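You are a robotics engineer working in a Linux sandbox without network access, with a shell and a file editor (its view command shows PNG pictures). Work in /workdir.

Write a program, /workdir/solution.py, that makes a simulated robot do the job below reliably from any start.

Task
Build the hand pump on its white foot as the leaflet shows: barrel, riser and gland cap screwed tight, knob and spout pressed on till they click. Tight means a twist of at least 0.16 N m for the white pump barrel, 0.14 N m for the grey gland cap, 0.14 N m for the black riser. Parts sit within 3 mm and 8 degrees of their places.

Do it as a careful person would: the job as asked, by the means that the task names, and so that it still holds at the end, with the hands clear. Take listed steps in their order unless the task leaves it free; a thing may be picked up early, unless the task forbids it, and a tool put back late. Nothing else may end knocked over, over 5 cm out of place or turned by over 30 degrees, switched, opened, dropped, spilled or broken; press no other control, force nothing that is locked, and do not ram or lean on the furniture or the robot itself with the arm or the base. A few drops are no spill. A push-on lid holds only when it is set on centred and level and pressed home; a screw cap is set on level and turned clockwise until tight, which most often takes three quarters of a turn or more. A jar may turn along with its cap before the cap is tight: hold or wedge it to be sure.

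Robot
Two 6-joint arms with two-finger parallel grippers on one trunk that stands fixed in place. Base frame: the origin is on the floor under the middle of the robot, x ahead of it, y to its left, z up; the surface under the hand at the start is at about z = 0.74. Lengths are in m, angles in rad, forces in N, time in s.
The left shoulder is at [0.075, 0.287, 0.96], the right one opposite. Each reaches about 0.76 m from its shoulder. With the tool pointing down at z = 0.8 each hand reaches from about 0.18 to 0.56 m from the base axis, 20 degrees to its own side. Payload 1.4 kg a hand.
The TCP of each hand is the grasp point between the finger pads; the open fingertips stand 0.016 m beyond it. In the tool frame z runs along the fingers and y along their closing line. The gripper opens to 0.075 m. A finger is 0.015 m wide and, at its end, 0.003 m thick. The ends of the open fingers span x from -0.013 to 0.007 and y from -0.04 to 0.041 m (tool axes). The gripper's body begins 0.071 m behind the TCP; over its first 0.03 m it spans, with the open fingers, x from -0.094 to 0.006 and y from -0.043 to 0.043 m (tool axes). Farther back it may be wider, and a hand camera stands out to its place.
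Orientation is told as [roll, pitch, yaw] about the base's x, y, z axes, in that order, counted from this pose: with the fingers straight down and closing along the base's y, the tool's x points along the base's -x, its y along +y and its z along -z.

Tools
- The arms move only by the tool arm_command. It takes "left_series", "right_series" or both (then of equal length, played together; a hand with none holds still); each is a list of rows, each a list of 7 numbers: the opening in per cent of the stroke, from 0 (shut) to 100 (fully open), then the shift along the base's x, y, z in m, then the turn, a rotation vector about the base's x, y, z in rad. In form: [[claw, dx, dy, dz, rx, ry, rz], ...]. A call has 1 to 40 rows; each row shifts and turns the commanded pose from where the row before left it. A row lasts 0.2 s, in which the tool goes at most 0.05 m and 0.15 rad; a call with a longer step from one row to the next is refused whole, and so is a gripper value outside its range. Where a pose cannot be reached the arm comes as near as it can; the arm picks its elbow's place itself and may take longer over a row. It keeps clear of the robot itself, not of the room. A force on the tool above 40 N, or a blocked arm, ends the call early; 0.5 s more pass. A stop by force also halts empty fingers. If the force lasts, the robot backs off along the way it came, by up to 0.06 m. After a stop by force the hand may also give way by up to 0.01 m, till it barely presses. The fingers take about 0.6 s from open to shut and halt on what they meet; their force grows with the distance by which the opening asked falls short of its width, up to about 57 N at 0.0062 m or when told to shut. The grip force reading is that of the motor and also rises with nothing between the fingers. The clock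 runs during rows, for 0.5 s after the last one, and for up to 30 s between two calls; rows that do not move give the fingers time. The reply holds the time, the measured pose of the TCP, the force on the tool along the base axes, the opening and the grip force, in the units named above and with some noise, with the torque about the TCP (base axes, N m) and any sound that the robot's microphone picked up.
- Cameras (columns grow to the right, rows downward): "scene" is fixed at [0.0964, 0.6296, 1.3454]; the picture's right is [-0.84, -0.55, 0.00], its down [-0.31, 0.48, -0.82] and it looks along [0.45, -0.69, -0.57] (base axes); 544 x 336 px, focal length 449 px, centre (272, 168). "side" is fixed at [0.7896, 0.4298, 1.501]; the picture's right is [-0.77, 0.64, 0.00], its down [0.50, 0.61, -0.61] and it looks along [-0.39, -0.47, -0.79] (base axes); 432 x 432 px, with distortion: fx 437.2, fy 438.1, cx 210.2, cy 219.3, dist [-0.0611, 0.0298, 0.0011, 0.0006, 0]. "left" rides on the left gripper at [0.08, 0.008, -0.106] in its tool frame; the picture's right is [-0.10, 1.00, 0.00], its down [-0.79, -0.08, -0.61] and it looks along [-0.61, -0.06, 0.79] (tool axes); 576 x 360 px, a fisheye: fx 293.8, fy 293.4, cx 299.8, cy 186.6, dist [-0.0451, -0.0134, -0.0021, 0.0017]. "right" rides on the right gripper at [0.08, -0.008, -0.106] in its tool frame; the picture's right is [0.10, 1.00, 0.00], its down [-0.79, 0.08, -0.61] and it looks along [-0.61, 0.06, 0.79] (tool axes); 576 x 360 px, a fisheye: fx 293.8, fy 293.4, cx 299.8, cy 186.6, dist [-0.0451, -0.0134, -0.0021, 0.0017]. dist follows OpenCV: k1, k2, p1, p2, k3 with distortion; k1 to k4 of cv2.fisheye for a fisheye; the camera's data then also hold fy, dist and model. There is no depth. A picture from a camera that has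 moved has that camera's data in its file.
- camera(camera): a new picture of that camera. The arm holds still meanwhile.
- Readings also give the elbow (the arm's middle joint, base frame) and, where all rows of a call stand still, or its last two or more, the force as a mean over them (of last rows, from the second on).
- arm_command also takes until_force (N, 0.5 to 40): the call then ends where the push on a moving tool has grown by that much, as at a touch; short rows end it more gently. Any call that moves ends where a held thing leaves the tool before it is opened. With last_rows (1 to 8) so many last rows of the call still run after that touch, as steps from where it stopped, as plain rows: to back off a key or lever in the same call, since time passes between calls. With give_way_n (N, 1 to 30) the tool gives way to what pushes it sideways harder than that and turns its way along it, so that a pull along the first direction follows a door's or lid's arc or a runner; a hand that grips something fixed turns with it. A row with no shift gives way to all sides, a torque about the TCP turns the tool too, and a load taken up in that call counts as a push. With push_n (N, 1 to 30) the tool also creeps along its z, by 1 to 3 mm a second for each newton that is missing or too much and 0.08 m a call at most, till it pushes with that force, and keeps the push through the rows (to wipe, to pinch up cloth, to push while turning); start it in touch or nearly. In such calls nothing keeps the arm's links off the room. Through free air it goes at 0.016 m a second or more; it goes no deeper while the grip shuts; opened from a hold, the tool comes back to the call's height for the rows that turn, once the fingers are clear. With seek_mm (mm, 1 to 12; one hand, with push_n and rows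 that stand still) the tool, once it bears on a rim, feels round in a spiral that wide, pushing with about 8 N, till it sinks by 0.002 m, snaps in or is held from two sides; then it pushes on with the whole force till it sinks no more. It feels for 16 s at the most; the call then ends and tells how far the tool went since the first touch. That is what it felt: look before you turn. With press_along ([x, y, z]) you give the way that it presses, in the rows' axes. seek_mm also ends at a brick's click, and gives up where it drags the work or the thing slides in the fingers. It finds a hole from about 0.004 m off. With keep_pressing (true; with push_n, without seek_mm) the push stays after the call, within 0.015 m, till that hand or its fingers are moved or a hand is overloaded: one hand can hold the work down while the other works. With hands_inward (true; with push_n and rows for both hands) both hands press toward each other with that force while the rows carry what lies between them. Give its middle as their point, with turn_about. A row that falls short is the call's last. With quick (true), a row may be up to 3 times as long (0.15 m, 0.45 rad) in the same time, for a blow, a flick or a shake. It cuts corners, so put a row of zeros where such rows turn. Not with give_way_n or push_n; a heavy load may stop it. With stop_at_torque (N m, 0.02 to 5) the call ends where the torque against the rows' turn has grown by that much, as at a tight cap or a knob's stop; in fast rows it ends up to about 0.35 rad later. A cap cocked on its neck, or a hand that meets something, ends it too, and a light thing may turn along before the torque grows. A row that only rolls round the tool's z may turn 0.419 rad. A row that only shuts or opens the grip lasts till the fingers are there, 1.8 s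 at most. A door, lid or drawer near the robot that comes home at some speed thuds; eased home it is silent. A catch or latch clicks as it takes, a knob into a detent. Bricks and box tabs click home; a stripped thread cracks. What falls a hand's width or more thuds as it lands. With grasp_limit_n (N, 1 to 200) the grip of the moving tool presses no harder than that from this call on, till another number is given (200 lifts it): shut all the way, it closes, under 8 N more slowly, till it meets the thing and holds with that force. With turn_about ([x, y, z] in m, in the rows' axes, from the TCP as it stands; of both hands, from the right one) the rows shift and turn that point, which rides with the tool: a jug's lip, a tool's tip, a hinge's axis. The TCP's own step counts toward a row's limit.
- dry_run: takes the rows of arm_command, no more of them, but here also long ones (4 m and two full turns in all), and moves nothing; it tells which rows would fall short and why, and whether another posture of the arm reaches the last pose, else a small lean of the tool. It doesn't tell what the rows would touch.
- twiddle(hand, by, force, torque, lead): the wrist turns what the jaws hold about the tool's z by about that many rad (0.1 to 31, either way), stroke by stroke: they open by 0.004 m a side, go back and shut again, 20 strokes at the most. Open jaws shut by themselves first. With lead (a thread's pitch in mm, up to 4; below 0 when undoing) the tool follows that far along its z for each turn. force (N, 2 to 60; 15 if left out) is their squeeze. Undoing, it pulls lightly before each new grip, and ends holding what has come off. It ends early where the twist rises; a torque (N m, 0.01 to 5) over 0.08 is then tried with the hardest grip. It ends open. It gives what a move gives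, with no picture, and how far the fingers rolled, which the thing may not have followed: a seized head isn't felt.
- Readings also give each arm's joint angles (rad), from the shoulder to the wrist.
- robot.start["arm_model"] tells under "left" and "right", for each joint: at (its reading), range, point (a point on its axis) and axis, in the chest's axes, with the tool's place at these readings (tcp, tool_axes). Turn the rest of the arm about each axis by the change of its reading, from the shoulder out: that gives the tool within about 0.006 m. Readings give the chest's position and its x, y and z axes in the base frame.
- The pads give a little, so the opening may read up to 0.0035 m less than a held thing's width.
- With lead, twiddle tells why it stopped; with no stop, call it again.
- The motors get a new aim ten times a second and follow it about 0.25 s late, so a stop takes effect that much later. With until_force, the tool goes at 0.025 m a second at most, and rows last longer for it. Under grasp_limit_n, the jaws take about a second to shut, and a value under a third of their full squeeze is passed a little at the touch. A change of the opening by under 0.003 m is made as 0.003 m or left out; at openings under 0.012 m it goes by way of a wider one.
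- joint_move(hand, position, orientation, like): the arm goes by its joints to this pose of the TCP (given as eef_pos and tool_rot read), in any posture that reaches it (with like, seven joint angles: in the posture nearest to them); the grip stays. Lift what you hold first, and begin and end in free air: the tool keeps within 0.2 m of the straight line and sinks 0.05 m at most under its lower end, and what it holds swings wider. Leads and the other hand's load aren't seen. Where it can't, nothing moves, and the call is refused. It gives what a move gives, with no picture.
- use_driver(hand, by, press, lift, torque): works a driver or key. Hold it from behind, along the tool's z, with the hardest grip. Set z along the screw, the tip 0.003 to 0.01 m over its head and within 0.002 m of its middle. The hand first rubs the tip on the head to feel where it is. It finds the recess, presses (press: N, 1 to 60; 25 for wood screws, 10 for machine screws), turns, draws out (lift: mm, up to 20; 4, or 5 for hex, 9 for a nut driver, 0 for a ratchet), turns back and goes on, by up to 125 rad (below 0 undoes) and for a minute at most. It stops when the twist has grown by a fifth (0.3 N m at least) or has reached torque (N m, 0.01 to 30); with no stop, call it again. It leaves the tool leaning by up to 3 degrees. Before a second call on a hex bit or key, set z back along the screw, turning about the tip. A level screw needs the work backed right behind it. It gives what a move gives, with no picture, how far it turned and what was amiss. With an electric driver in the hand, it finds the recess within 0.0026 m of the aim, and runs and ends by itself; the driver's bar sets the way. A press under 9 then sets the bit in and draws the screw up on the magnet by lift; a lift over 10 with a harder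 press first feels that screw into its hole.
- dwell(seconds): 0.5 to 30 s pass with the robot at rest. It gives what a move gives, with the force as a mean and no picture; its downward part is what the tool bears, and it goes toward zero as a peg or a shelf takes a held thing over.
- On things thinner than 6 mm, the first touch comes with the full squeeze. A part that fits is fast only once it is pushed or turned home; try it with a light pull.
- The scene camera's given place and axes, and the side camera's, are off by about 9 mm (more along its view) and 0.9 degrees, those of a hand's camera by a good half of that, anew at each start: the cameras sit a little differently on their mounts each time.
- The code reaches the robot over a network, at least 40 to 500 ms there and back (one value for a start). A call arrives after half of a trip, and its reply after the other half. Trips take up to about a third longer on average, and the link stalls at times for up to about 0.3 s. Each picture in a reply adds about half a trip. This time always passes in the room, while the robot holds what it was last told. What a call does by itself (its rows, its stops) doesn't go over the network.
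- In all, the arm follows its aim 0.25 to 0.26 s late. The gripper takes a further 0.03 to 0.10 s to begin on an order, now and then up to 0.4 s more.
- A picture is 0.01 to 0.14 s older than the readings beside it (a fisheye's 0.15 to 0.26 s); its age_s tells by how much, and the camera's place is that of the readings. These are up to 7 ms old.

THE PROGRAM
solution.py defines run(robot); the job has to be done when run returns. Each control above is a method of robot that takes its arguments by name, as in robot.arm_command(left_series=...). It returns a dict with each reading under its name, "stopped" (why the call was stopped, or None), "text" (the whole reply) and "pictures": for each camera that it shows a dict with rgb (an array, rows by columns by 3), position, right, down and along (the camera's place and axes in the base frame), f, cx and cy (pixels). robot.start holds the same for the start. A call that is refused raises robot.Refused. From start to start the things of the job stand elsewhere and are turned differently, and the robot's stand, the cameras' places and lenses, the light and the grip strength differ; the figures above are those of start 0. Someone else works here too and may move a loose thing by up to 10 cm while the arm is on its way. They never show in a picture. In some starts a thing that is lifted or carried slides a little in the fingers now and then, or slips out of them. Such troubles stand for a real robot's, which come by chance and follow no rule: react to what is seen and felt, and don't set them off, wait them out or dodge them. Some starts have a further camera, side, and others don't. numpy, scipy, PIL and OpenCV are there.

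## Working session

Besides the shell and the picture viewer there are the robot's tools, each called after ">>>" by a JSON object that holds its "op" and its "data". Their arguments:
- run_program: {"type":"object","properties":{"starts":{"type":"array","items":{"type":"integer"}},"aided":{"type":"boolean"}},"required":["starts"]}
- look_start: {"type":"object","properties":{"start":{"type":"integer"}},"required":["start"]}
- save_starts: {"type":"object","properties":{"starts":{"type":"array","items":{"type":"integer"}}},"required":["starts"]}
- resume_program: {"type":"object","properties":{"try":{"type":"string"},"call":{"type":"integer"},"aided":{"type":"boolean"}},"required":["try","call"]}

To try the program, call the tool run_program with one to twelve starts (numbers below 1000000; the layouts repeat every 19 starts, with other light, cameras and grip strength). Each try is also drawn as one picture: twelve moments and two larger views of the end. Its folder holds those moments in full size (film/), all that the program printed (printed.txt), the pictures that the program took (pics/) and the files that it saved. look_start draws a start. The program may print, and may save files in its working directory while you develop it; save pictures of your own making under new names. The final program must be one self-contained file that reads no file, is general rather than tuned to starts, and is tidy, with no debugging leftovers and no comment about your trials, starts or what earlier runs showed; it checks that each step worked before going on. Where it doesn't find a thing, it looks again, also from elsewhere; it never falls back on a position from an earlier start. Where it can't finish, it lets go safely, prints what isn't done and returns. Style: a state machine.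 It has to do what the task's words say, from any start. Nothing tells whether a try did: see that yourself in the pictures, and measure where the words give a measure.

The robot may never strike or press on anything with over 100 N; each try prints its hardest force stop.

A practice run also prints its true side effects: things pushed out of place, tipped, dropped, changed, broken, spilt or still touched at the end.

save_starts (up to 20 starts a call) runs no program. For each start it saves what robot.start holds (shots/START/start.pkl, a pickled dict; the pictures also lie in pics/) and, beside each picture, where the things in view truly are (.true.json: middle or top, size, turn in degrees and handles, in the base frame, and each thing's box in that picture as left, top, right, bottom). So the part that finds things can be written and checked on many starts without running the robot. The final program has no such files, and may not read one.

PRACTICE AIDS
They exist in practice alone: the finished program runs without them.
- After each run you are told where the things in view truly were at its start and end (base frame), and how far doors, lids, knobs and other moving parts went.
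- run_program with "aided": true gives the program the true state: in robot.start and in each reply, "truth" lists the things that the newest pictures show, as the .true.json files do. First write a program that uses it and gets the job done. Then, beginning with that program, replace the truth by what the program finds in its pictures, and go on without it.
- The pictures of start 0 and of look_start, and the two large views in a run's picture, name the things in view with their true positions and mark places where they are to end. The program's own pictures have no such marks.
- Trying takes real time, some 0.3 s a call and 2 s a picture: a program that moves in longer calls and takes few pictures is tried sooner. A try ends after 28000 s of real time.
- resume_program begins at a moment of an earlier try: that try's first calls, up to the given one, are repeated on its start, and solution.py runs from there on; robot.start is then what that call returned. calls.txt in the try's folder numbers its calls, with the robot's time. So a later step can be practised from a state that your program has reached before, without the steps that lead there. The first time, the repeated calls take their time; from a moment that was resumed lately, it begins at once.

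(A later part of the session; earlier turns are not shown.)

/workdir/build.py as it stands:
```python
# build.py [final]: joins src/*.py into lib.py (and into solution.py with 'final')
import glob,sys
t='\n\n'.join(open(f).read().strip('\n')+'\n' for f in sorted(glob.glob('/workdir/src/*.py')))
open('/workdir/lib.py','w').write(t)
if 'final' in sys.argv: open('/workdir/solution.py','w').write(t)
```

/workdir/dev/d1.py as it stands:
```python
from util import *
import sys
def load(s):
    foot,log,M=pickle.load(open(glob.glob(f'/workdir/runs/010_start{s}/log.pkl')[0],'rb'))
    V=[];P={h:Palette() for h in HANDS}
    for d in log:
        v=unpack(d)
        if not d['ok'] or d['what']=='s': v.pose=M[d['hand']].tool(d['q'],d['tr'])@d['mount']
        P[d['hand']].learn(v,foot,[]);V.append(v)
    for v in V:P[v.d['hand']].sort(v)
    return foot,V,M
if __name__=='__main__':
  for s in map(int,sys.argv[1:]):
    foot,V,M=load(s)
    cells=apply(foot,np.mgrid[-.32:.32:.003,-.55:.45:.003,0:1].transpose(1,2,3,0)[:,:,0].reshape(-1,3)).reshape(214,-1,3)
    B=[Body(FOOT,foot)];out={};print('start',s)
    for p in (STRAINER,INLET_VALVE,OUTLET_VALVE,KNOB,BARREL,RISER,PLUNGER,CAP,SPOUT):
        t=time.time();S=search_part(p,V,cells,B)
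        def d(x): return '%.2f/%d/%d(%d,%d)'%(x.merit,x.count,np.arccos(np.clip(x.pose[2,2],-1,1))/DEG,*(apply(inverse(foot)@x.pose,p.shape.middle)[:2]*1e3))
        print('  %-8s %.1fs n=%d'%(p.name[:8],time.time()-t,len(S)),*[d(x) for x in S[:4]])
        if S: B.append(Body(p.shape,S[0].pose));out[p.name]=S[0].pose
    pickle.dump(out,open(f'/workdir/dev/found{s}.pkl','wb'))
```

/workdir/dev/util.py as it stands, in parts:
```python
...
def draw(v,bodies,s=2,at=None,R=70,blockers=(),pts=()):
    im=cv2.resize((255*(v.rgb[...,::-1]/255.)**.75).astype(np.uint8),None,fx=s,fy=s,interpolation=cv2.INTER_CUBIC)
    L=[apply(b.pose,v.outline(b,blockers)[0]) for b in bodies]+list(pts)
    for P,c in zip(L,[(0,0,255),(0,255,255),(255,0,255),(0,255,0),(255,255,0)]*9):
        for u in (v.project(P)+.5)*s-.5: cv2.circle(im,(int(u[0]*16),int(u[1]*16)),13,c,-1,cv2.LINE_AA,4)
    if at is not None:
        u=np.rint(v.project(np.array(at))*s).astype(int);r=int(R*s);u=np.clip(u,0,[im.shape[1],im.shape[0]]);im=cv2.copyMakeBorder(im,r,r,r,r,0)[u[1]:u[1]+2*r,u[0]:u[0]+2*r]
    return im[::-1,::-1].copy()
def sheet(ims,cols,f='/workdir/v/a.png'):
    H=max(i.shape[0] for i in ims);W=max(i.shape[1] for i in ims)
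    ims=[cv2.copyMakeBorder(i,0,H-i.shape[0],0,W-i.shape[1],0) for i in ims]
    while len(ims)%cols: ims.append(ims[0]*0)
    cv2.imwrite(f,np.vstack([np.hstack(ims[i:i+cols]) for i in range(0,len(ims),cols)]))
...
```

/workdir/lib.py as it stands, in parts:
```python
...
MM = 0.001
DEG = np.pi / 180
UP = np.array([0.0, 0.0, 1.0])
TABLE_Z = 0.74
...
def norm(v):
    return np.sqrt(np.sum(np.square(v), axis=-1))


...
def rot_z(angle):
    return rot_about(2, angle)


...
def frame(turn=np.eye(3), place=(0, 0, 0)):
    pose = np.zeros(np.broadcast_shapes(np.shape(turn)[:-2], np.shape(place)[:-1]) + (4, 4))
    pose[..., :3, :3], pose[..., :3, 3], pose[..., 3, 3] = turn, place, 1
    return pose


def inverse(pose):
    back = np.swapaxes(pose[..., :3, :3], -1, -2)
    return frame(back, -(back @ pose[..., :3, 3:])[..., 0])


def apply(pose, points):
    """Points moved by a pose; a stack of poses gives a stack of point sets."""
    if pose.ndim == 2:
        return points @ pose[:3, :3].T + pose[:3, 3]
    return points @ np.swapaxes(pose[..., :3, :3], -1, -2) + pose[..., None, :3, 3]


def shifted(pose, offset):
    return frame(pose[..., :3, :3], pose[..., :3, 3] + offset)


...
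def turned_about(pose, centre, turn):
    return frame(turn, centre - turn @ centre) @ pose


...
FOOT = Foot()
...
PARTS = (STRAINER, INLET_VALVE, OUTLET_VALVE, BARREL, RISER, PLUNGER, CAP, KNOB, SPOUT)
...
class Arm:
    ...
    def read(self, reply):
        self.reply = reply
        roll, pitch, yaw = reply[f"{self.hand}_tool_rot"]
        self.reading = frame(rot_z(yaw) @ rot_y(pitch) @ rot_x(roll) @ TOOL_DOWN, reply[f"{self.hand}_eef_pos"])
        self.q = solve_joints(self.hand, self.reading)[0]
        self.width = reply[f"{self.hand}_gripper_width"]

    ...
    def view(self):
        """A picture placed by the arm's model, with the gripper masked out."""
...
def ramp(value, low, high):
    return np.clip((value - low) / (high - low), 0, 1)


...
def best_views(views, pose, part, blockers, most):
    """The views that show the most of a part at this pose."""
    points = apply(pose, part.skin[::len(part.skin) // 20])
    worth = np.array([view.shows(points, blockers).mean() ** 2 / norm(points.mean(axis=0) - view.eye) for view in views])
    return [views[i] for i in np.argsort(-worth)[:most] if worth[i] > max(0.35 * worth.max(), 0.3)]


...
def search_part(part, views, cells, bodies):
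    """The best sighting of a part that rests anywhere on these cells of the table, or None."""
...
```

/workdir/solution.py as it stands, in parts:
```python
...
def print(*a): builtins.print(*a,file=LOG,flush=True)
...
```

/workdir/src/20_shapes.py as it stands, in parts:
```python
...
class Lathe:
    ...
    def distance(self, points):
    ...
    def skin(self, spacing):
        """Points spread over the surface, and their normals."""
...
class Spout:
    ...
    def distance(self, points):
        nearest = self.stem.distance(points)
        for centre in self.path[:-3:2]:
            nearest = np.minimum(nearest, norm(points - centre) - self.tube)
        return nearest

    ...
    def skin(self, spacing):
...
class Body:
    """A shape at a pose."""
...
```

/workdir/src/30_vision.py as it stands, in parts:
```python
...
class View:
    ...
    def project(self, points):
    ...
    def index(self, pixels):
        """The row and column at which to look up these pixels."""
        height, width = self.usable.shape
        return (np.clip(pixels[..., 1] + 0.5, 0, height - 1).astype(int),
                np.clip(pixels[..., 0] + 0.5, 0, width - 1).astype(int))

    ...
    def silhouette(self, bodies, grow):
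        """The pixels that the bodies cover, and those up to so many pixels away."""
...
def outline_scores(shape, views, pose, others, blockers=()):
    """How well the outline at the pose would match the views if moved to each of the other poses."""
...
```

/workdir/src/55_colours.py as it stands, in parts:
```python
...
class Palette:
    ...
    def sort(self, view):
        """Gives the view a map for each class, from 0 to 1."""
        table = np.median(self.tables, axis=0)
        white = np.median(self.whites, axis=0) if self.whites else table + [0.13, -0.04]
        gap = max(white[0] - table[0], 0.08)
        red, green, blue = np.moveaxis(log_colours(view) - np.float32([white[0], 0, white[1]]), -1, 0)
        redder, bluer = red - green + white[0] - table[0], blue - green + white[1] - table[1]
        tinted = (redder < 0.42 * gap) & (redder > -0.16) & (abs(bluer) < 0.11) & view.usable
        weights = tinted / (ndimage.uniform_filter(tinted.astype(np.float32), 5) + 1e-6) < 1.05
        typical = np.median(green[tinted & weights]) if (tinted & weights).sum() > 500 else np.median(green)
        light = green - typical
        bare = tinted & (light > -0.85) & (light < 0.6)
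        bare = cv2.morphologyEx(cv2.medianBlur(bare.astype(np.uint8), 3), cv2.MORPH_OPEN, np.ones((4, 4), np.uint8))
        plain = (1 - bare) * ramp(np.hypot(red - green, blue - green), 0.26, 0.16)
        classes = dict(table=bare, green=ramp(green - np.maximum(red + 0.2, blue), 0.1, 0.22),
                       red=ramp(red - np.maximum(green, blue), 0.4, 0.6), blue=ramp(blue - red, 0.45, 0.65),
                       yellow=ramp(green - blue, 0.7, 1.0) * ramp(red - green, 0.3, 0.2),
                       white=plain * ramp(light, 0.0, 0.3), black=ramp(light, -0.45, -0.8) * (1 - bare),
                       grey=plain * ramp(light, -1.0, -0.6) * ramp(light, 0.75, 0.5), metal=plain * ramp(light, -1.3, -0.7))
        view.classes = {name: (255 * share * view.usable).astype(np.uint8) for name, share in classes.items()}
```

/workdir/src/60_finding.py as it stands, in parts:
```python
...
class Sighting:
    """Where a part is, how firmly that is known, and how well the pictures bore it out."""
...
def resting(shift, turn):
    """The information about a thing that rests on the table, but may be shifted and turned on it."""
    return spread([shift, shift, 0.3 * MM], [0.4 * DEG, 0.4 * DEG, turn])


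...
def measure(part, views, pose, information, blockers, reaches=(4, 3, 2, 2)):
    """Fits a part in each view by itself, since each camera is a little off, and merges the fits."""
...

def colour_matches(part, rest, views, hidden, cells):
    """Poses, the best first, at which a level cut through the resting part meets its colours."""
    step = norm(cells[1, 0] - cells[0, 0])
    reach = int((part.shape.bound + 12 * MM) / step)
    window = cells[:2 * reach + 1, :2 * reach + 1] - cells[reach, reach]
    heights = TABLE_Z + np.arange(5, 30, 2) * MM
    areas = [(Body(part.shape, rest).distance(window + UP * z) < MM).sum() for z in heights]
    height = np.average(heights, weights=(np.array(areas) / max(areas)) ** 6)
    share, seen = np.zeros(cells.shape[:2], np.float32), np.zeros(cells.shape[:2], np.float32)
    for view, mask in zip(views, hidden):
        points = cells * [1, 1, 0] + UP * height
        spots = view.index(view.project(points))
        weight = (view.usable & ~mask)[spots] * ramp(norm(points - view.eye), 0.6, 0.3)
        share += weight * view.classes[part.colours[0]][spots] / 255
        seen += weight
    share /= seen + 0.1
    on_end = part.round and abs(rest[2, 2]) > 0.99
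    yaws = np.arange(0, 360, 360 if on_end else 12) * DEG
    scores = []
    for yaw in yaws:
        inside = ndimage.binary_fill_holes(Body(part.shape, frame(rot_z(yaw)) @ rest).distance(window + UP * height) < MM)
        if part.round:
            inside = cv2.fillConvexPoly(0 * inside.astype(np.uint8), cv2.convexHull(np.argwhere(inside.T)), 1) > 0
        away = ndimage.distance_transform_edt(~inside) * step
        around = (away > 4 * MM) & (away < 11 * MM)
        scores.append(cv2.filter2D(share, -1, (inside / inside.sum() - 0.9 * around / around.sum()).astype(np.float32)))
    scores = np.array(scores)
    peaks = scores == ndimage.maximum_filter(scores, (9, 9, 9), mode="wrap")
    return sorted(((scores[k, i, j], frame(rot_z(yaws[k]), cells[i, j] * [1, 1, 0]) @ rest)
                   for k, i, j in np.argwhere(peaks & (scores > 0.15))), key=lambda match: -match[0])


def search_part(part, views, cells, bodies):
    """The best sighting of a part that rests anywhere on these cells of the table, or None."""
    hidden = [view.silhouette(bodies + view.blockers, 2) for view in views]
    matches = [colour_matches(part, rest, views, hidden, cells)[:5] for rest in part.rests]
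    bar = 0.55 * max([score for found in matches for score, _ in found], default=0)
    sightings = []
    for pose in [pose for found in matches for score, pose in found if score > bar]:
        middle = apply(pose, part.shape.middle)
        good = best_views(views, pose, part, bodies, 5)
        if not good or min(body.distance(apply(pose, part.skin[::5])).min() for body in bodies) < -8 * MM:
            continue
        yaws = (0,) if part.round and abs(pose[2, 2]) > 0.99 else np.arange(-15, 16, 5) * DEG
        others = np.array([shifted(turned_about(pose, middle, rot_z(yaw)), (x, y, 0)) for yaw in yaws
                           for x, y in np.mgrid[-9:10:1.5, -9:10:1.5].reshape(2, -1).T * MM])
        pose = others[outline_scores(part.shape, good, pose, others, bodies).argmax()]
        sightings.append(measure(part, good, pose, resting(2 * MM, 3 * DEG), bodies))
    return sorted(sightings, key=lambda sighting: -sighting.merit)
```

View /workdir/v/a.png

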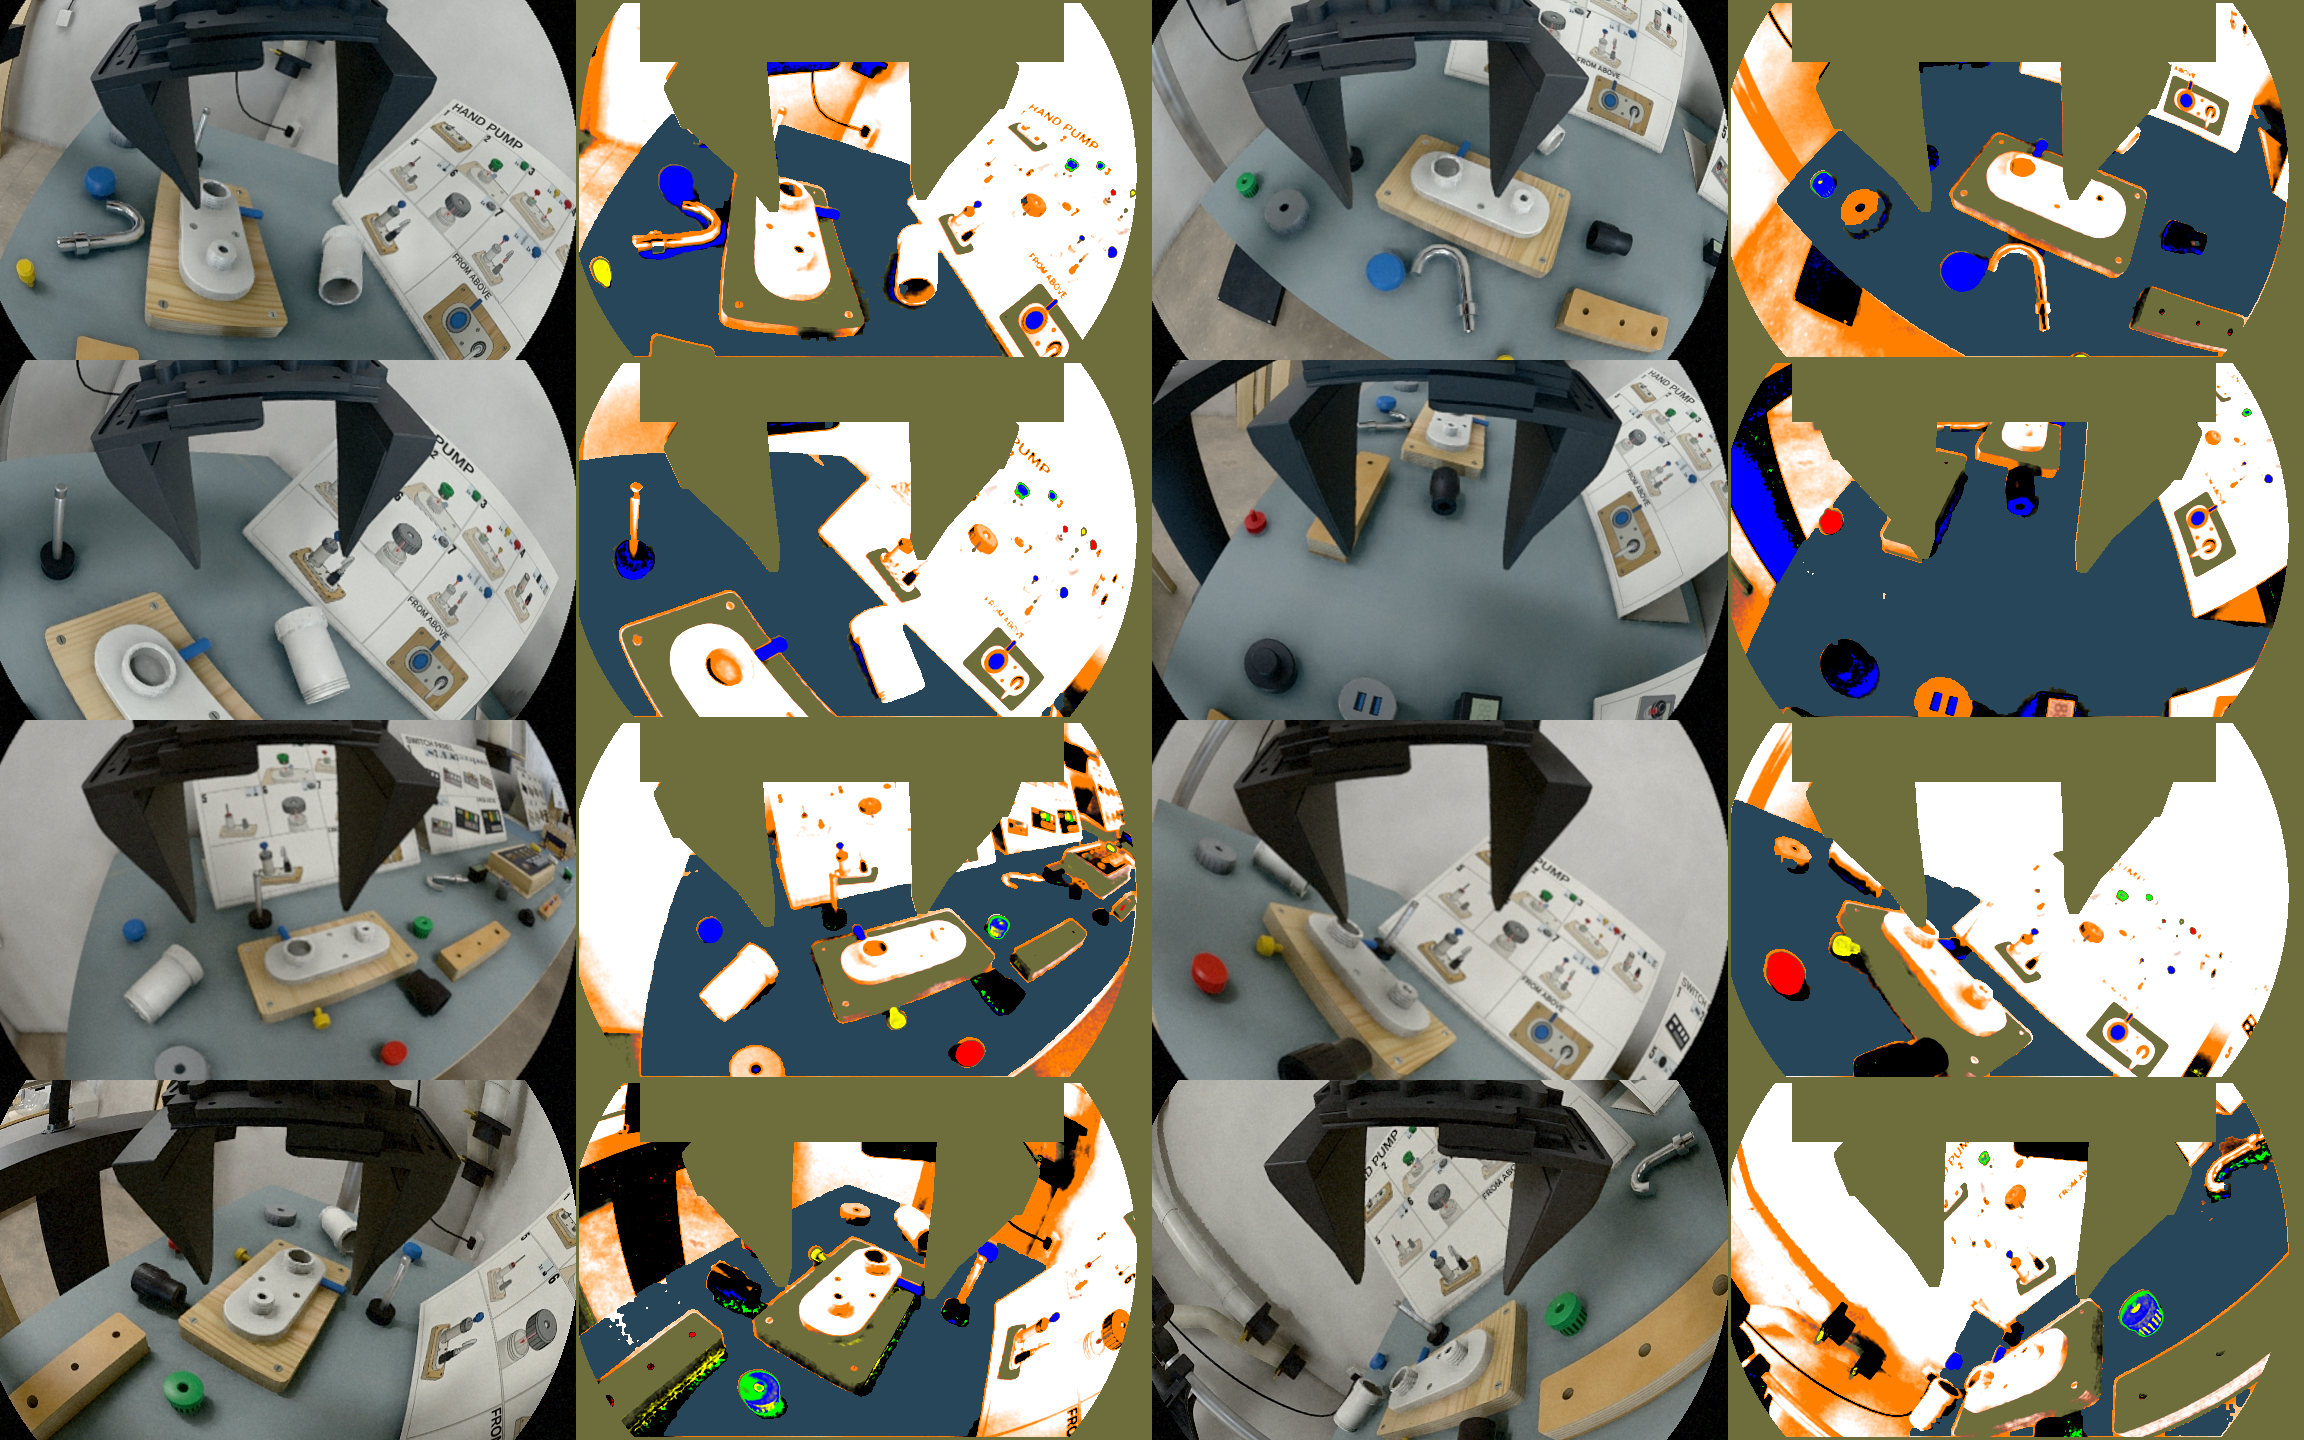

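```bash
cd /workdir && cat > ed.py <<'E'
def sub(f,a,b):
    f='/workdir/src/'+f if '/' not in f else f
    t=open(f).read();assert t.count(a)==1,(f,a,t.count(a));open(f,'w').write(t.replace(a,b))
def between(f,a,b,new):
    f='/workdir/src/'+f if '/' not in f else f
    t=open(f).read();assert t.count(a)==1,(f,a,t.count(a));i=t.index(a);j=t.index(b,i) if b else len(t);open(f,'w').write(t[:i]+new+t[j:])
E
python - <<'E'
from ed import *
between('60_finding.py','    heights = TABLE_Z + np.arange(5','    share, seen =','''
    def cut(yaw, z):
        inside = (Body(part.shape, frame(rot_z(yaw)) @ rest).distance(window + UP * z) < MM).astype(np.uint8)
        if part.round and inside.any():
            cv2.fillConvexPoly(inside, cv2.convexHull(np.argwhere(inside.T)), 1)
        return inside > 0

    heights = TABLE_Z + np.arange(5, 45, 2) * MM
    height = np.average(heights, weights=np.array([cut(0, z).mean() for z in heights]) ** 10)
''')
between('60_finding.py','        inside = ndimage.binary_fill','        away =','        inside = cut(yaw, height)\n')
between('55_colours.py','        classes = dict(','                       white=','''        lit = ramp(np.maximum(np.maximum(red, green), blue) - typical, -1.1, -0.7)
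        classes = dict(table=bare, green=lit * ramp(green - np.maximum(red + 0.2, blue), 0.1, 0.22),
                       red=lit * ramp(red - np.maximum(green, blue), 0.4, 0.6),
                       blue=lit * ramp(blue - np.maximum(red, green - 0.35), 0.45, 0.6),
                       yellow=lit * ramp(np.minimum(red + 0.2, green) - blue, 0.7, 1.0) * ramp(red - green, 0.3, 0.2),
''')
E
python build.py; cd dev; (python d1.py 20 21 23 24 > ../v/o1.txt &  python d1.py 27 29 31 32 > ../v/o2.txt; wait); cat ../v/o1.txt ../v/o2.txt | cut -c1-95
```

```text
start 20
  green st 1.3s n=4 0.70/299/0(-122,262) 0.53/277/179(-122,262) 0.36/281/80(-122,264) 0.32/304/
  red inle 2.2s n=13 0.77/243/179(-169,-268) 0.45/190/89(-170,-269) 0.44/178/51(-165,-268) 0.43
  yellow o 1.3s n=4 0.74/141/0(-152,-92) 0.29/187/134(-153,-88) 0.28/200/135(-150,-95) 0.20/201
  blue kno 1.8s n=9 0.82/326/0(-119,43) 0.57/317/57(-118,41) 0.52/350/89(-118,43) 0.48/417/90(-
  white ba 2.3s n=15 0.73/658/92(140,-25) 0.49/699/92(140,-24) 0.34/410/0(258,-245) 0.34/433/17
  black ri 1.4s n=14 0.47/243/99(62,-399) 0.43/247/99(62,-399) 0.38/466/99(12,-161) 0.26/330/99
  plunger  1.4s n=14 0.68/551/0(-16,164) 0.34/515/99(15,-178) 0.28/379/0(-84,-390) 0.24/152/180
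  grey gla 1.4s n=15 0.64/434/0(-118,183) 0.37/644/179(-117,183) 0.37/249/90(267,-179) 0.30/358
  spout    1.2s n=4 0.46/708/93(-95,-16) 0.37/353/93(248,-229) 0.32/574/93(-100,16) 0.16/744/93
start 21
  green st 1.3s n=6 0.76/355/0(-38,201) 0.47/321/179(-36,202) 0.38/354/80(-39,199) 0.37/360/80(
  red inle 1.5s n=6 0.79/161/0(104,-14) 0.60/161/51(104,-7) 0.48/229/90(104,-16) 0.48/242/179(1
  yellow o 1.5s n=8 0.77/184/0(-147,-102) 0.34/260/134(-148,-97) 0.28/271/134(-146,-103) 0.27/2
  blue kno 1.5s n=10 0.82/192/0(-34,296) 0.66/179/57(-32,296) 0.65/186/57(-34,298) 0.60/199/89(
  white ba 2.0s n=15 0.36/594/0(249,-130) 0.32/548/0(226,71) 0.31/457/179(274,-297) 0.30/355/93
  black ri 1.3s n=11 0.52/400/98(17,-130) 0.35/371/99(17,-127) 0.26/408/0(23,-121) 0.24/209/0(6
  plunger  1.2s n=11 0.69/396/0(162,139) 0.40/292/99(186,145) 0.24/145/99(67,-451) 0.23/224/180
  grey gla 1.1s n=9 0.69/422/0(-101,176) 0.46/652/179(-102,178) 0.33/272/90(261,-227) 0.33/299/
  spout    1.7s n=9 0.55/546/93(110,-159) 0.41/358/92(241,-185) 0.36/428/93(244,-207) 0.36/419/
start 23
  green st 1.3s n=5 0.67/250/0(-147,-273) 0.47/222/179(-145,-275) 0.38/258/80(-147,-273) 0.36/2
  red inle 1.5s n=8 0.77/225/0(-146,20) 0.51/272/89(-144,12) 0.48/234/51(-143,12) 0.40/295/90(-
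  yellow o 1.5s n=6 0.69/181/0(-91,95) 0.31/243/134(-88,96) 0.26/259/135(-94,93) 0.26/258/179(-
  blue kno 1.4s n=8 0.78/295/0(-91,177) 0.51/287/57(-89,177) 0.50/344/89(-93,177) 0.47/287/57(-
  white ba 2.1s n=15 0.64/583/93(158,250) 0.36/509/179(222,-189) 0.33/498/0(217,-192) 0.28/411/
  black ri 1.4s n=15 0.63/312/98(-156,-175) 0.44/323/99(-157,-177) 0.34/191/99(66,-379) 0.27/17
  plunger  1.4s n=15 0.65/607/0(-24,166) 0.42/144/99(74,-417) 0.33/289/99(-83,-414) 0.29/402/0(
  grey gla 1.3s n=14 0.67/446/0(-138,-38) 0.42/671/179(-138,-36) 0.36/309/89(230,-124) 0.28/261
  spout    1.7s n=10 0.50/573/93(-88,-295) 0.34/416/92(210,-176) 0.24/560/93(-102,-305) 0.23/64
start 24
  green st 1.1s n=4 0.78/413/0(-4,-149) 0.44/368/179(0,-148) 0.30/424/80(-4,-148) 0.30/389/80(-
  red inle 1.5s n=6 0.81/242/0(-145,1) 0.49/231/51(-139,-6) 0.43/321/90(-146,2) 0.41/326/89(-14
  yellow o 1.4s n=8 0.76/159/89(-70,43) 0.49/237/134(-80,45) 0.44/233/90(-81,43) 0.44/230/179(-
  blue kno 1.7s n=8 0.79/195/0(134,239) 0.76/162/57(137,239) 0.61/190/57(135,237) 0.55/233/179(
  white ba 2.3s n=15 0.74/728/92(10,195) 0.48/375/92(202,-420) 0.43/763/91(11,193) 0.38/454/92(
  black ri 1.4s n=15 0.29/493/0(-109,-75) 0.28/232/99(-83,-383) 0.27/244/99(-91,-383) 0.26/245/
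  plunger  1.2s n=15 0.71/454/0(109,54) 0.45/77/99(25,200) 0.39/148/99(27,213) 0.34/162/99(70,-
  grey gla 1.2s n=13 0.68/390/0(-93,189) 0.42/578/179(-93,190) 0.26/438/180(187,-285) 0.24/297/
  spout    1.2s n=5 0.47/605/93(87,-303) 0.34/544/93(179,-265) 0.27/533/93(77,-311) 0.25/640/93
start 27
  green st 1.3s n=6 0.78/309/0(87,195) 0.55/273/179(88,197) 0.45/285/80(87,192) 0.38/315/80(87,
  red inle 1.6s n=7 0.82/214/0(-120,22) 0.56/213/51(-119,28) 0.43/264/89(-117,18) 0.41/253/51(-
  yellow o 1.5s n=8 0.83/122/0(108,-113) 0.57/190/135(109,-112) 0.50/140/89(116,-107) 0.46/188/
  blue kno 1.5s n=8 0.79/242/0(9,152) 0.59/233/57(11,153) 0.54/260/57(7,153) 0.54/248/90(11,152
  white ba 1.9s n=15 0.70/771/93(110,12) 0.48/670/92(110,11) 0.36/557/0(253,-98) 0.34/601/179(2
  black ri 1.5s n=15 0.61/402/98(48,-154) 0.44/378/98(47,-156) 0.30/205/99(56,-386) 0.29/426/99
  plunger  1.4s n=14 0.70/732/0(-128,-57) 0.41/200/99(69,-418) 0.32/192/179(207,-362) 0.25/577/
  grey gla 1.1s n=7 0.68/336/0(-112,244) 0.49/504/179(-113,243) 0.25/253/90(222,186) 0.25/369/9
  spout    1.8s n=10 0.45/404/92(107,-248) 0.37/578/92(238,-84) 0.37/429/93(208,7) 0.37/533/93(
start 29
  green st 1.2s n=6 0.78/322/0(-11,302) 0.59/329/179(-10,301) 0.34/345/80(-11,300) 0.30/342/80(
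  red inle 1.5s n=8 0.82/167/0(-128,-82) 0.63/170/51(-132,-85) 0.46/231/90(-128,-84) 0.41/259/1
  yellow o 1.4s n=8 0.73/104/0(75,-158) 0.46/159/134(78,-159) 0.38/119/89(88,-160) 0.38/117/89(
  blue kno 1.6s n=9 0.84/256/0(-83,164) 0.59/279/57(-84,164) 0.52/284/57(-82,162) 0.51/307/90(-
  white ba 2.0s n=15 0.55/621/92(166,205) 0.53/578/92(162,206) 0.38/489/93(225,-290) 0.36/503/0
  black ri 1.4s n=14 0.51/453/98(45,124) 0.35/432/99(41,123) 0.26/240/99(83,-384) 0.25/482/0(35
  plunger  1.4s n=14 0.68/428/0(140,48) 0.35/206/99(-79,-415) 0.31/303/0(-90,-393) 0.27/212/180
  grey gla 1.4s n=15 0.70/501/0(-117,74) 0.46/754/179(-118,74) 0.33/289/90(228,-215) 0.31/410/9
  spout    1.3s n=5 0.54/620/92(74,12) 0.35/453/93(202,-265) 0.28/586/93(104,1) 0.24/653/93(88,
start 31
  green st 1.1s n=4 0.73/429/0(-163,69) 0.42/403/80(-162,70) 0.37/379/179(-160,70) 0.33/437/80(
  red inle 1.4s n=7 0.71/301/179(-120,-83) 0.40/223/89(-116,-83) 0.37/228/51(-121,-85) 0.36/246
  yellow o 1.0s n=4 0.82/187/0(-119,-13) 0.31/241/134(-112,-17) 0.29/255/134(-121,-13) 0.22/220
  blue kno 1.7s n=10 0.78/208/0(113,137) 0.60/186/57(114,139) 0.59/205/57(111,138) 0.58/198/57(
  white ba 2.5s n=15 0.75/625/92(-27,249) 0.39/512/0(197,-310) 0.36/593/179(197,-312) 0.34/446/
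  black ri 1.7s n=15 0.63/401/98(45,-161) 0.45/262/99(64,-398) 0.35/393/98(47,-161) 0.35/273/99
  plunger  1.3s n=14 0.68/583/0(-76,108) 0.39/269/99(73,-418) 0.33/316/0(-89,-392) 0.26/230/99(
  grey gla 1.2s n=11 0.62/347/0(31,174) 0.41/512/179(29,174) 0.36/286/89(202,-245) 0.30/414/90(
  spout    1.8s n=10 0.49/582/93(62,-308) 0.37/515/92(190,-221) 0.34/532/93(183,-293) 0.33/520/
start 32
  green st 1.3s n=5 0.73/355/0(-6,-188) 0.52/337/179(-4,-189) 0.33/393/80(-4,-187) 0.31/415/80(
  red inle 2.0s n=9 0.82/165/0(113,-54) 0.49/170/89(120,-55) 0.48/180/51(118,-49) 0.47/213/89(1
  yellow o 1.3s n=7 0.65/97/0(37,-345) 0.51/138/135(39,-347) 0.45/98/89(47,-353) 0.40/132/134(4
  blue kno 1.6s n=6 0.82/213/0(-86,258) 0.63/234/57(-86,255) 0.49/312/179(-87,256) 0.47/258/90(
  white ba 2.2s n=15 0.71/710/92(109,99) 0.40/751/92(110,100) 0.38/622/0(199,-137) 0.35/446/92(
  black ri 1.5s n=15 0.66/371/98(70,-184) 0.42/386/99(73,-185) 0.32/397/0(79,-188) 0.31/383/179
  plunger  1.4s n=14 0.62/653/0(-88,-22) 0.36/264/99(-87,-415) 0.33/168/179(264,-540) 0.30/213/
  grey gla 1.2s n=11 0.62/460/0(-40,187) 0.37/669/179(-39,188) 0.35/301/89(201,-73) 0.30/451/90
  spout    1.8s n=10 0.48/469/93(-182,-298) 0.37/561/93(183,-122) 0.35/534/92(187,-83) 0.35/584
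```

```bash
cd /workdir/dev && cat > d3.py <<'E'
from d1 import *
ims=[]
for s,p,xy in ((20,RISER,(12,-161)),(24,RISER,(-109,-75)),(21,BARREL,(-137,-30)),(29,BARREL,(166,205))):
    foot,V,M=load(s)
    c=apply(foot,np.array([*xy,0])*MM)
    cells=c+np.mgrid[-.08:.08:.003,-.08:.08:.003,0:1].transpose(1,2,3,0)[:,:,0]
    S=search_part(p,V,cells,[Body(FOOT,foot)]);print([(round(x.merit,2),x.count) for x in S])
    pose=S[0].pose if S else frame(place=c)
    G=best_views(V,pose,p,[Body(FOOT,foot)],5)
    ims+=[draw(v,[Body(p.shape,pose)],2,apply(pose,p.shape.middle),60) for v in (G*5)[:5]]
sheet(ims,5)
E
python d3.py
```

```text
[(np.float64(0.67), 428), (np.float64(0.38), 466), (np.float64(0.2), 531), (np.float64(0.18), 511), (np.float64(0.15), 503)]
[(np.float64(0.51), 494), (np.float64(0.36), 467), (np.float64(0.3), 494), (np.float64(0.25), 478), (np.float64(0.24), 474), (np.float64(0.11), 578), (np.float64(0.11), 565)]
[(np.float64(0.59), 960), (np.float64(0.36), 971), (np.float64(0.17), 1127)]
[(np.float64(0.53), 574), (np.float64(0.51), 619), (np.float64(0.15), 668), (np.float64(0.15), 570), (np.float64(0.14), 585)]
```

View /workdir/v/a.png

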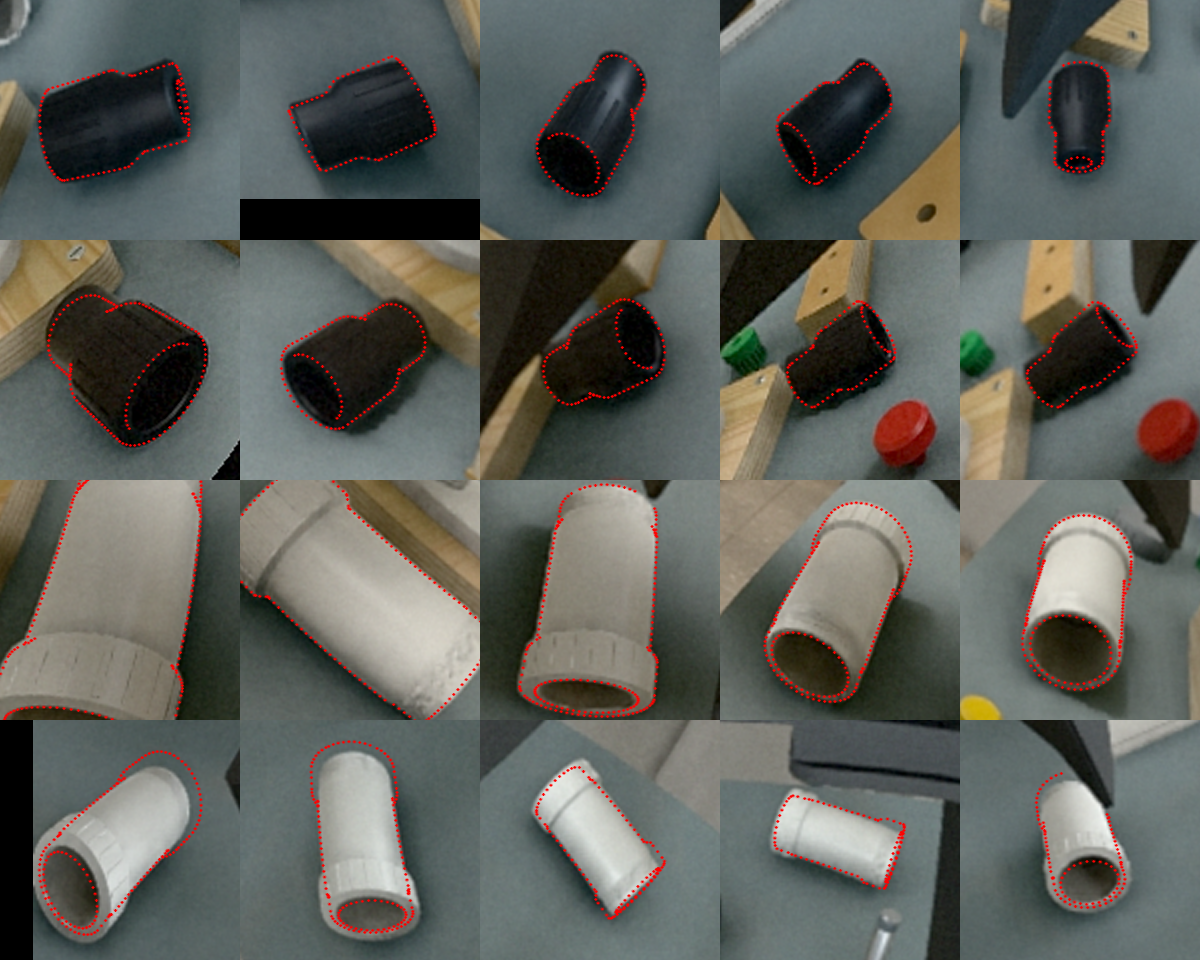

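```bash
cd /workdir && cat >> src/55_colours.py <<'E'


class Ground:
    """The heights of all that stands about and is no known body, in a grid laid out by the foot.
    Space is free where a camera has seen the bare table through it."""
    CELL, LAYER, TOP = 3 * MM, 6 * MM, 0.24
    CORNER, SIZE = np.array([-0.39, -0.57, 0.0]), (240, 350)
    LEVELS = np.array([0, 6, 12, 18, 24, 30, 42, 54, 72, 96, 120, 150, 192]) * MM

    def __init__(self, foot):
        self.corner = foot @ frame(place=self.CORNER)
        self.cells = apply(self.corner, np.moveaxis(np.indices((*self.SIZE, 1))[..., 0], 0, -1) * self.CELL)
        self.free = np.full(self.SIZE, self.TOP)
        self.suspect, self.covered = np.zeros(self.SIZE, bool), np.zeros(self.SIZE, bool)
        self.heights = self.field = None

    def index(self, points):
        spots = np.rint(apply(inverse(self.corner), points)[..., :2] / self.CELL).astype(int)
        return np.clip(spots[..., 0], 0, self.SIZE[0] - 1), np.clip(spots[..., 1], 0, self.SIZE[1] - 1)

    def carve(self, view):
        bare = (cv2.erode(view.classes["table"], np.ones((3, 3), np.uint8)) > 0) & ~view.silhouette(view.blockers, 4)
        for level in self.LEVELS:
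            left = (self.free > level) & (norm(self.cells - view.eye) < 0.48)
            self.free[left] = np.where(bare[view.index(view.project(self.cells[left] + UP * level))], level, self.free[left])

    def explain(self, view, bodies):
        """Notes where the known bodies hide the table, and where something else does."""
        spots, near = view.index(view.project(self.cells)), norm(self.cells - view.eye) < 0.48
        known, usable = view.silhouette(bodies, 4)[spots], (view.usable & ~view.silhouette(view.blockers, 4))[spots]
        self.covered |= near & usable & known
        self.suspect |= near & usable & ~known & (view.classes["table"][spots] == 0)

    def update(self):
        """Works out the heights, and the distance to them from each point above the table."""
        solid = ndimage.binary_opening((self.free > 0) & (self.suspect | ~self.covered), np.ones((5, 5)))
        table = ndimage.binary_opening(self.free == 0, np.ones((5, 5)))
        rows = np.arange(self.SIZE[0])[:, None]
        edge = np.percentile(table.argmax(axis=0)[table.any(axis=0)], 25)
        self.heights = np.where(solid & (rows > edge + 5), ndimage.median_filter(self.free, 3), 0)
        self.level_top = ndimage.binary_erosion(table | (self.covered & ~solid), np.ones((5, 5))) & (rows > edge + 8)
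        layers = np.arange(0, self.TOP + self.LAYER, self.LAYER)
        self.field = ndimage.distance_transform_edt(layers >= self.heights[..., None] + MM * (self.heights[..., None] > 0),
                                                    sampling=(self.CELL, self.CELL, self.LAYER)).astype(np.float32)

    def distance(self, points):
        layer = np.clip((points[..., 2] - TABLE_Z) / self.LAYER + 0.5, 0, self.field.shape[2] - 1).astype(int)
        return self.field[(*self.index(points), layer)] + np.maximum(points[..., 2] - TABLE_Z - self.TOP, 0)
E
python - <<'E'
from ed import *
between('60_finding.py','def colour_matches','    reach = ','''def colour_matches(part, rest, views, hidden, cells, cluttered):
    """Places where a level cut through the resting part meets its colours, with their scores."""
    step = Ground.CELL
''')
sub('60_finding.py','part.shape.bound + 12 * MM','part.shape.bound + 20 * MM')
between('60_finding.py','        around = (away','def search_part','''        near, around = (away > 4 * MM) & (away < 11 * MM), (away > 10 * MM) & (away < 20 * MM)
        scores.append(cv2.filter2D(share, -1, inside / inside.sum() - 0.8 * near / near.sum())
                      - 0.6 * cv2.filter2D(cluttered, -1, around / around.sum()))
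    best, turns = np.max(scores, axis=0), yaws[np.argmax(scores, axis=0)]
    peaks = np.argwhere((best == ndimage.maximum_filter(best, 9)) & (best > 0.1))
    return sorted(((best[i, j], frame(rot_z(turns[i, j]), cells[i, j] * [1, 1, 0]) @ rest) for i, j in peaks),
                  key=lambda match: -match[0])[:4]


def align(part, views, pose, bodies):
    """Slides and turns a resting part till its outline matches best, and measures it there."""
    good = best_views(views, pose, part, bodies, 5)
    if not good or min(body.distance(apply(pose, part.skin[::5])).min() for body in bodies) < -10 * MM:
        return Sighting(pose, None)
    middle = apply(pose, part.shape.middle)
    yaws = (0,) if part.round and abs(pose[2, 2]) > 0.99 else np.arange(-16, 17, 4) * DEG
    shifts = np.mgrid[-9:10:1.5, -9:10:1.5, 0:1].reshape(3, -1).T * MM
    others = np.vstack([shifted(turned_about(pose, middle, rot_z(yaw)), shifts) for yaw in yaws])
    pose = others[outline_scores(part.shape, good, pose, others, bodies).argmax()]
    return measure(part, good, pose, resting(2 * MM, 3 * DEG), bodies)


''')
between('60_finding.py','def search_part',None,'''def search_part(part, views, ground, bodies, near=None):
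    """Sightings of a part that rests on the table, anywhere or near a point; the best come first."""
    window = np.s_[:, :]
    if near is not None:
        window = tuple(slice(max(spot - 55, 0), spot + 56) for spot in ground.index(near))
    cells = ground.cells[window]
    cluttered = np.min([ground.free[window] > 0] + [body.distance(cells + UP * 10 * MM) > 5 * MM for body in bodies], axis=0)
    hidden = [view.silhouette(bodies + view.blockers, 2) for view in views]
    matches = [match for rest in part.rests
               for match in colour_matches(part, rest, views, hidden, cells, cluttered.astype(np.float32))]
    poses = [pose for score, pose in matches if score > 0.5 * max(score for score, _ in matches)]
    poses += [turned_about(pose, apply(pose, part.shape.middle), rot_z(np.pi)) for pose in poses
              if part.round and abs(pose[2, 2]) < 0.99]
    return sorted((align(part, views, pose, bodies) for pose in poses), key=lambda sighting: -sighting.merit)
''')
between('/workdir/dev/d1.py','    cells=apply','    B=[','''    G=Ground(foot);t=time.time()
    for v in V:G.carve(v)
    t1=time.time()-t
''')
sub('/workdir/dev/d1.py','V,cells,B','V,G,B')
sub('/workdir/dev/d1.py','S[:4]','S[:3]')
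sub('/workdir/dev/d1.py',"    pickle.dump(out,","    t=time.time()\n    for v in V:G.explain(v,B)\n    G.update();print(t1,time.time()-t);G.field=None\n    pickle.dump((out,G,foot),")
E
python build.py; cd dev; (python d1.py 20 21 23 24 > ../v/o1.txt &  python d1.py 27 29 31 32 > ../v/o2.txt; wait); cat ../v/o1.txt ../v/o2.txt | grep -v -e green -e red -e yellow -e plunger; cat > d4.py <<'E'
from util import *
ims=[]
for s in (20,21,23,24,27,29,31,32):
    out,G,foot=pickle.load(open(f'found{s}.pkl','rb'))
    im=cv2.applyColorMap(np.clip(G.heights/.1*255,0,255).astype(np.uint8),cv2.COLORMAP_JET);im[G.heights==0]=60;im[G.level_top&(G.heights==0)]=120
    for p in PARTS:
        im[G.index(apply(out[p.name],p.skin))]=255
    im[Body(FOOT,foot).distance(G.cells+UP*.01)<0]=(80,160,200)
    ims.append(im[::-1,::-1].copy())
sheet(ims,4)
E
python d4.py
```

```text
start 20
  blue kno 1.6s n=6 0.82/326/0(-119,43) 0.50/337/57(-118,46) 0.43/341/57(-121,42)
  white ba 2.2s n=11 0.73/657/92(140,-25) 0.50/699/92(140,-24) 0.39/412/0(258,-246)
  black ri 1.7s n=13 0.66/437/97(12,-163) 0.47/247/99(63,-400) 0.43/236/99(62,-399)
  grey gla 1.6s n=14 0.64/434/0(-118,183) 0.38/648/179(-117,183) 0.24/251/0(8,-409)
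  spout    1.5s n=4 0.46/707/93(-95,-16) 0.28/605/93(-101,16) 0.16/746/93(-108,-25)
0.8611934185028076 0.4562087059020996
start 21
  blue kno 1.7s n=6 0.82/193/0(-34,296) 0.66/179/57(-32,296) 0.59/211/89(-33,296)
  white ba 1.5s n=4 0.59/960/92(-130,2) 0.36/971/92(-130,4) 0.34/565/92(216,52)
  black ri 1.6s n=9 0.53/400/98(17,-130) 0.35/371/99(17,-127) 0.25/416/0(20,-122)
  grey gla 1.1s n=4 0.70/423/0(-101,177) 0.45/657/179(-102,178) 0.31/620/90(-106,185)
  spout    1.3s n=3 0.58/542/92(110,-159) 0.25/502/93(81,-179) 0.18/497/92(127,-167)
0.9657809734344482 0.507526159286499
start 23
  blue kno 1.7s n=6 0.79/295/0(-91,177) 0.54/281/57(-91,179) 0.50/301/57(-92,175)
  white ba 2.7s n=15 0.76/587/92(155,250) 0.48/696/92(156,249) 0.37/381/93(198,-415)
  black ri 1.9s n=14 0.36/191/99(62,-386) 0.33/190/99(67,-383) 0.28/292/99(-143,-176)
  grey gla 1.4s n=10 0.67/446/0(-138,-38) 0.42/667/179(-138,-36) 0.24/592/89(-138,-38)
  spout    1.1s n=2 0.49/571/92(-89,-295) 0.24/559/93(-103,-306)
1.0826497077941895 0.4704413414001465
start 24
  blue kno 1.9s n=6 0.79/195/0(135,239) 0.64/186/57(135,237) 0.63/191/89(136,239)
  white ba 1.6s n=5 0.74/728/92(10,194) 0.46/716/91(9,195) 0.16/850/180(-3,213)
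  black ri 2.3s n=14 0.49/488/97(-100,-74) 0.41/207/99(62,-395) 0.38/472/99(-102,-75)
  grey gla 1.4s n=10 0.68/390/0(-93,189) 0.42/579/179(-93,190) 0.22/557/89(-103,195)
  spout    1.4s n=3 0.47/604/92(88,-303) 0.27/568/93(77,-310) 0.26/637/93(71,-270)
0.9770655632019043 0.5186984539031982
start 27
  blue kno 1.6s n=6 0.79/242/0(9,152) 0.55/217/57(9,154) 0.52/251/90(11,152)
  white ba 1.8s n=11 0.70/771/93(110,12) 0.49/644/92(111,12) 0.38/499/92(191,249)
  black ri 1.7s n=12 0.61/404/98(48,-154) 0.45/405/99(47,-160) 0.25/415/0(43,-154)
  grey gla 1.2s n=6 0.69/336/0(-112,244) 0.49/504/179(-113,243) 0.30/477/90(-120,245)
  spout    1.3s n=4 0.43/405/92(107,-248) 0.26/401/92(111,-212) 0.23/394/93(113,-265)
1.0374102592468262 0.5028226375579834
start 29
  blue kno 1.7s n=6 0.84/256/0(-83,164) 0.51/275/57(-83,161) 0.47/304/89(-83,162)
  white ba 2.0s n=12 0.62/640/93(165,205) 0.50/576/92(163,205) 0.34/489/93(220,-285)
  black ri 1.5s n=13 0.51/444/98(45,124) 0.36/436/99(41,124) 0.27/373/0(141,47)
  grey gla 1.5s n=12 0.70/501/0(-117,74) 0.46/756/179(-117,74) 0.26/297/90(-7,-395)
  spout    1.3s n=3 0.53/623/92(74,11) 0.20/630/93(103,-8) 0.16/557/93(74,18)
0.8604090213775635 0.4477560520172119
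start 31
  blue kno 1.9s n=6 0.78/208/0(113,137) 0.62/193/57(115,137) 0.52/247/179(115,143)
  white ba 2.6s n=12 0.75/625/92(-27,249) 0.52/678/92(-26,248) 0.52/411/92(203,-414)
  black ri 2.0s n=13 0.63/400/98(45,-161) 0.47/261/99(65,-399) 0.39/268/99(65,-396)
  grey gla 1.5s n=12 0.62/347/0(30,174) 0.41/511/179(29,174) 0.23/388/90(31,178)
  spout    1.2s n=3 0.50/581/93(62,-308) 0.19/612/93(69,-276) 0.16/527/93(55,-309)
1.058741807937622 0.5047605037689209
start 32
  blue kno 1.9s n=6 0.82/213/0(-86,258) 0.63/240/57(-87,255) 0.49/226/57(-87,260)
  white ba 2.1s n=9 0.75/698/92(109,98) 0.41/405/93(201,-421) 0.40/753/92(110,99)
  black ri 2.1s n=13 0.67/370/98(71,-184) 0.42/238/99(65,-396) 0.42/383/98(73,-185)
  grey gla 1.5s n=10 0.62/460/0(-40,187) 0.39/671/179(-40,188) 0.22/613/90(-47,185)
  spout    1.8s n=8 0.48/469/92(-183,-298) 0.29/354/93(183,-423) 0.29/578/93(169,-105)
1.0115244388580322 0.4414985179901123
```

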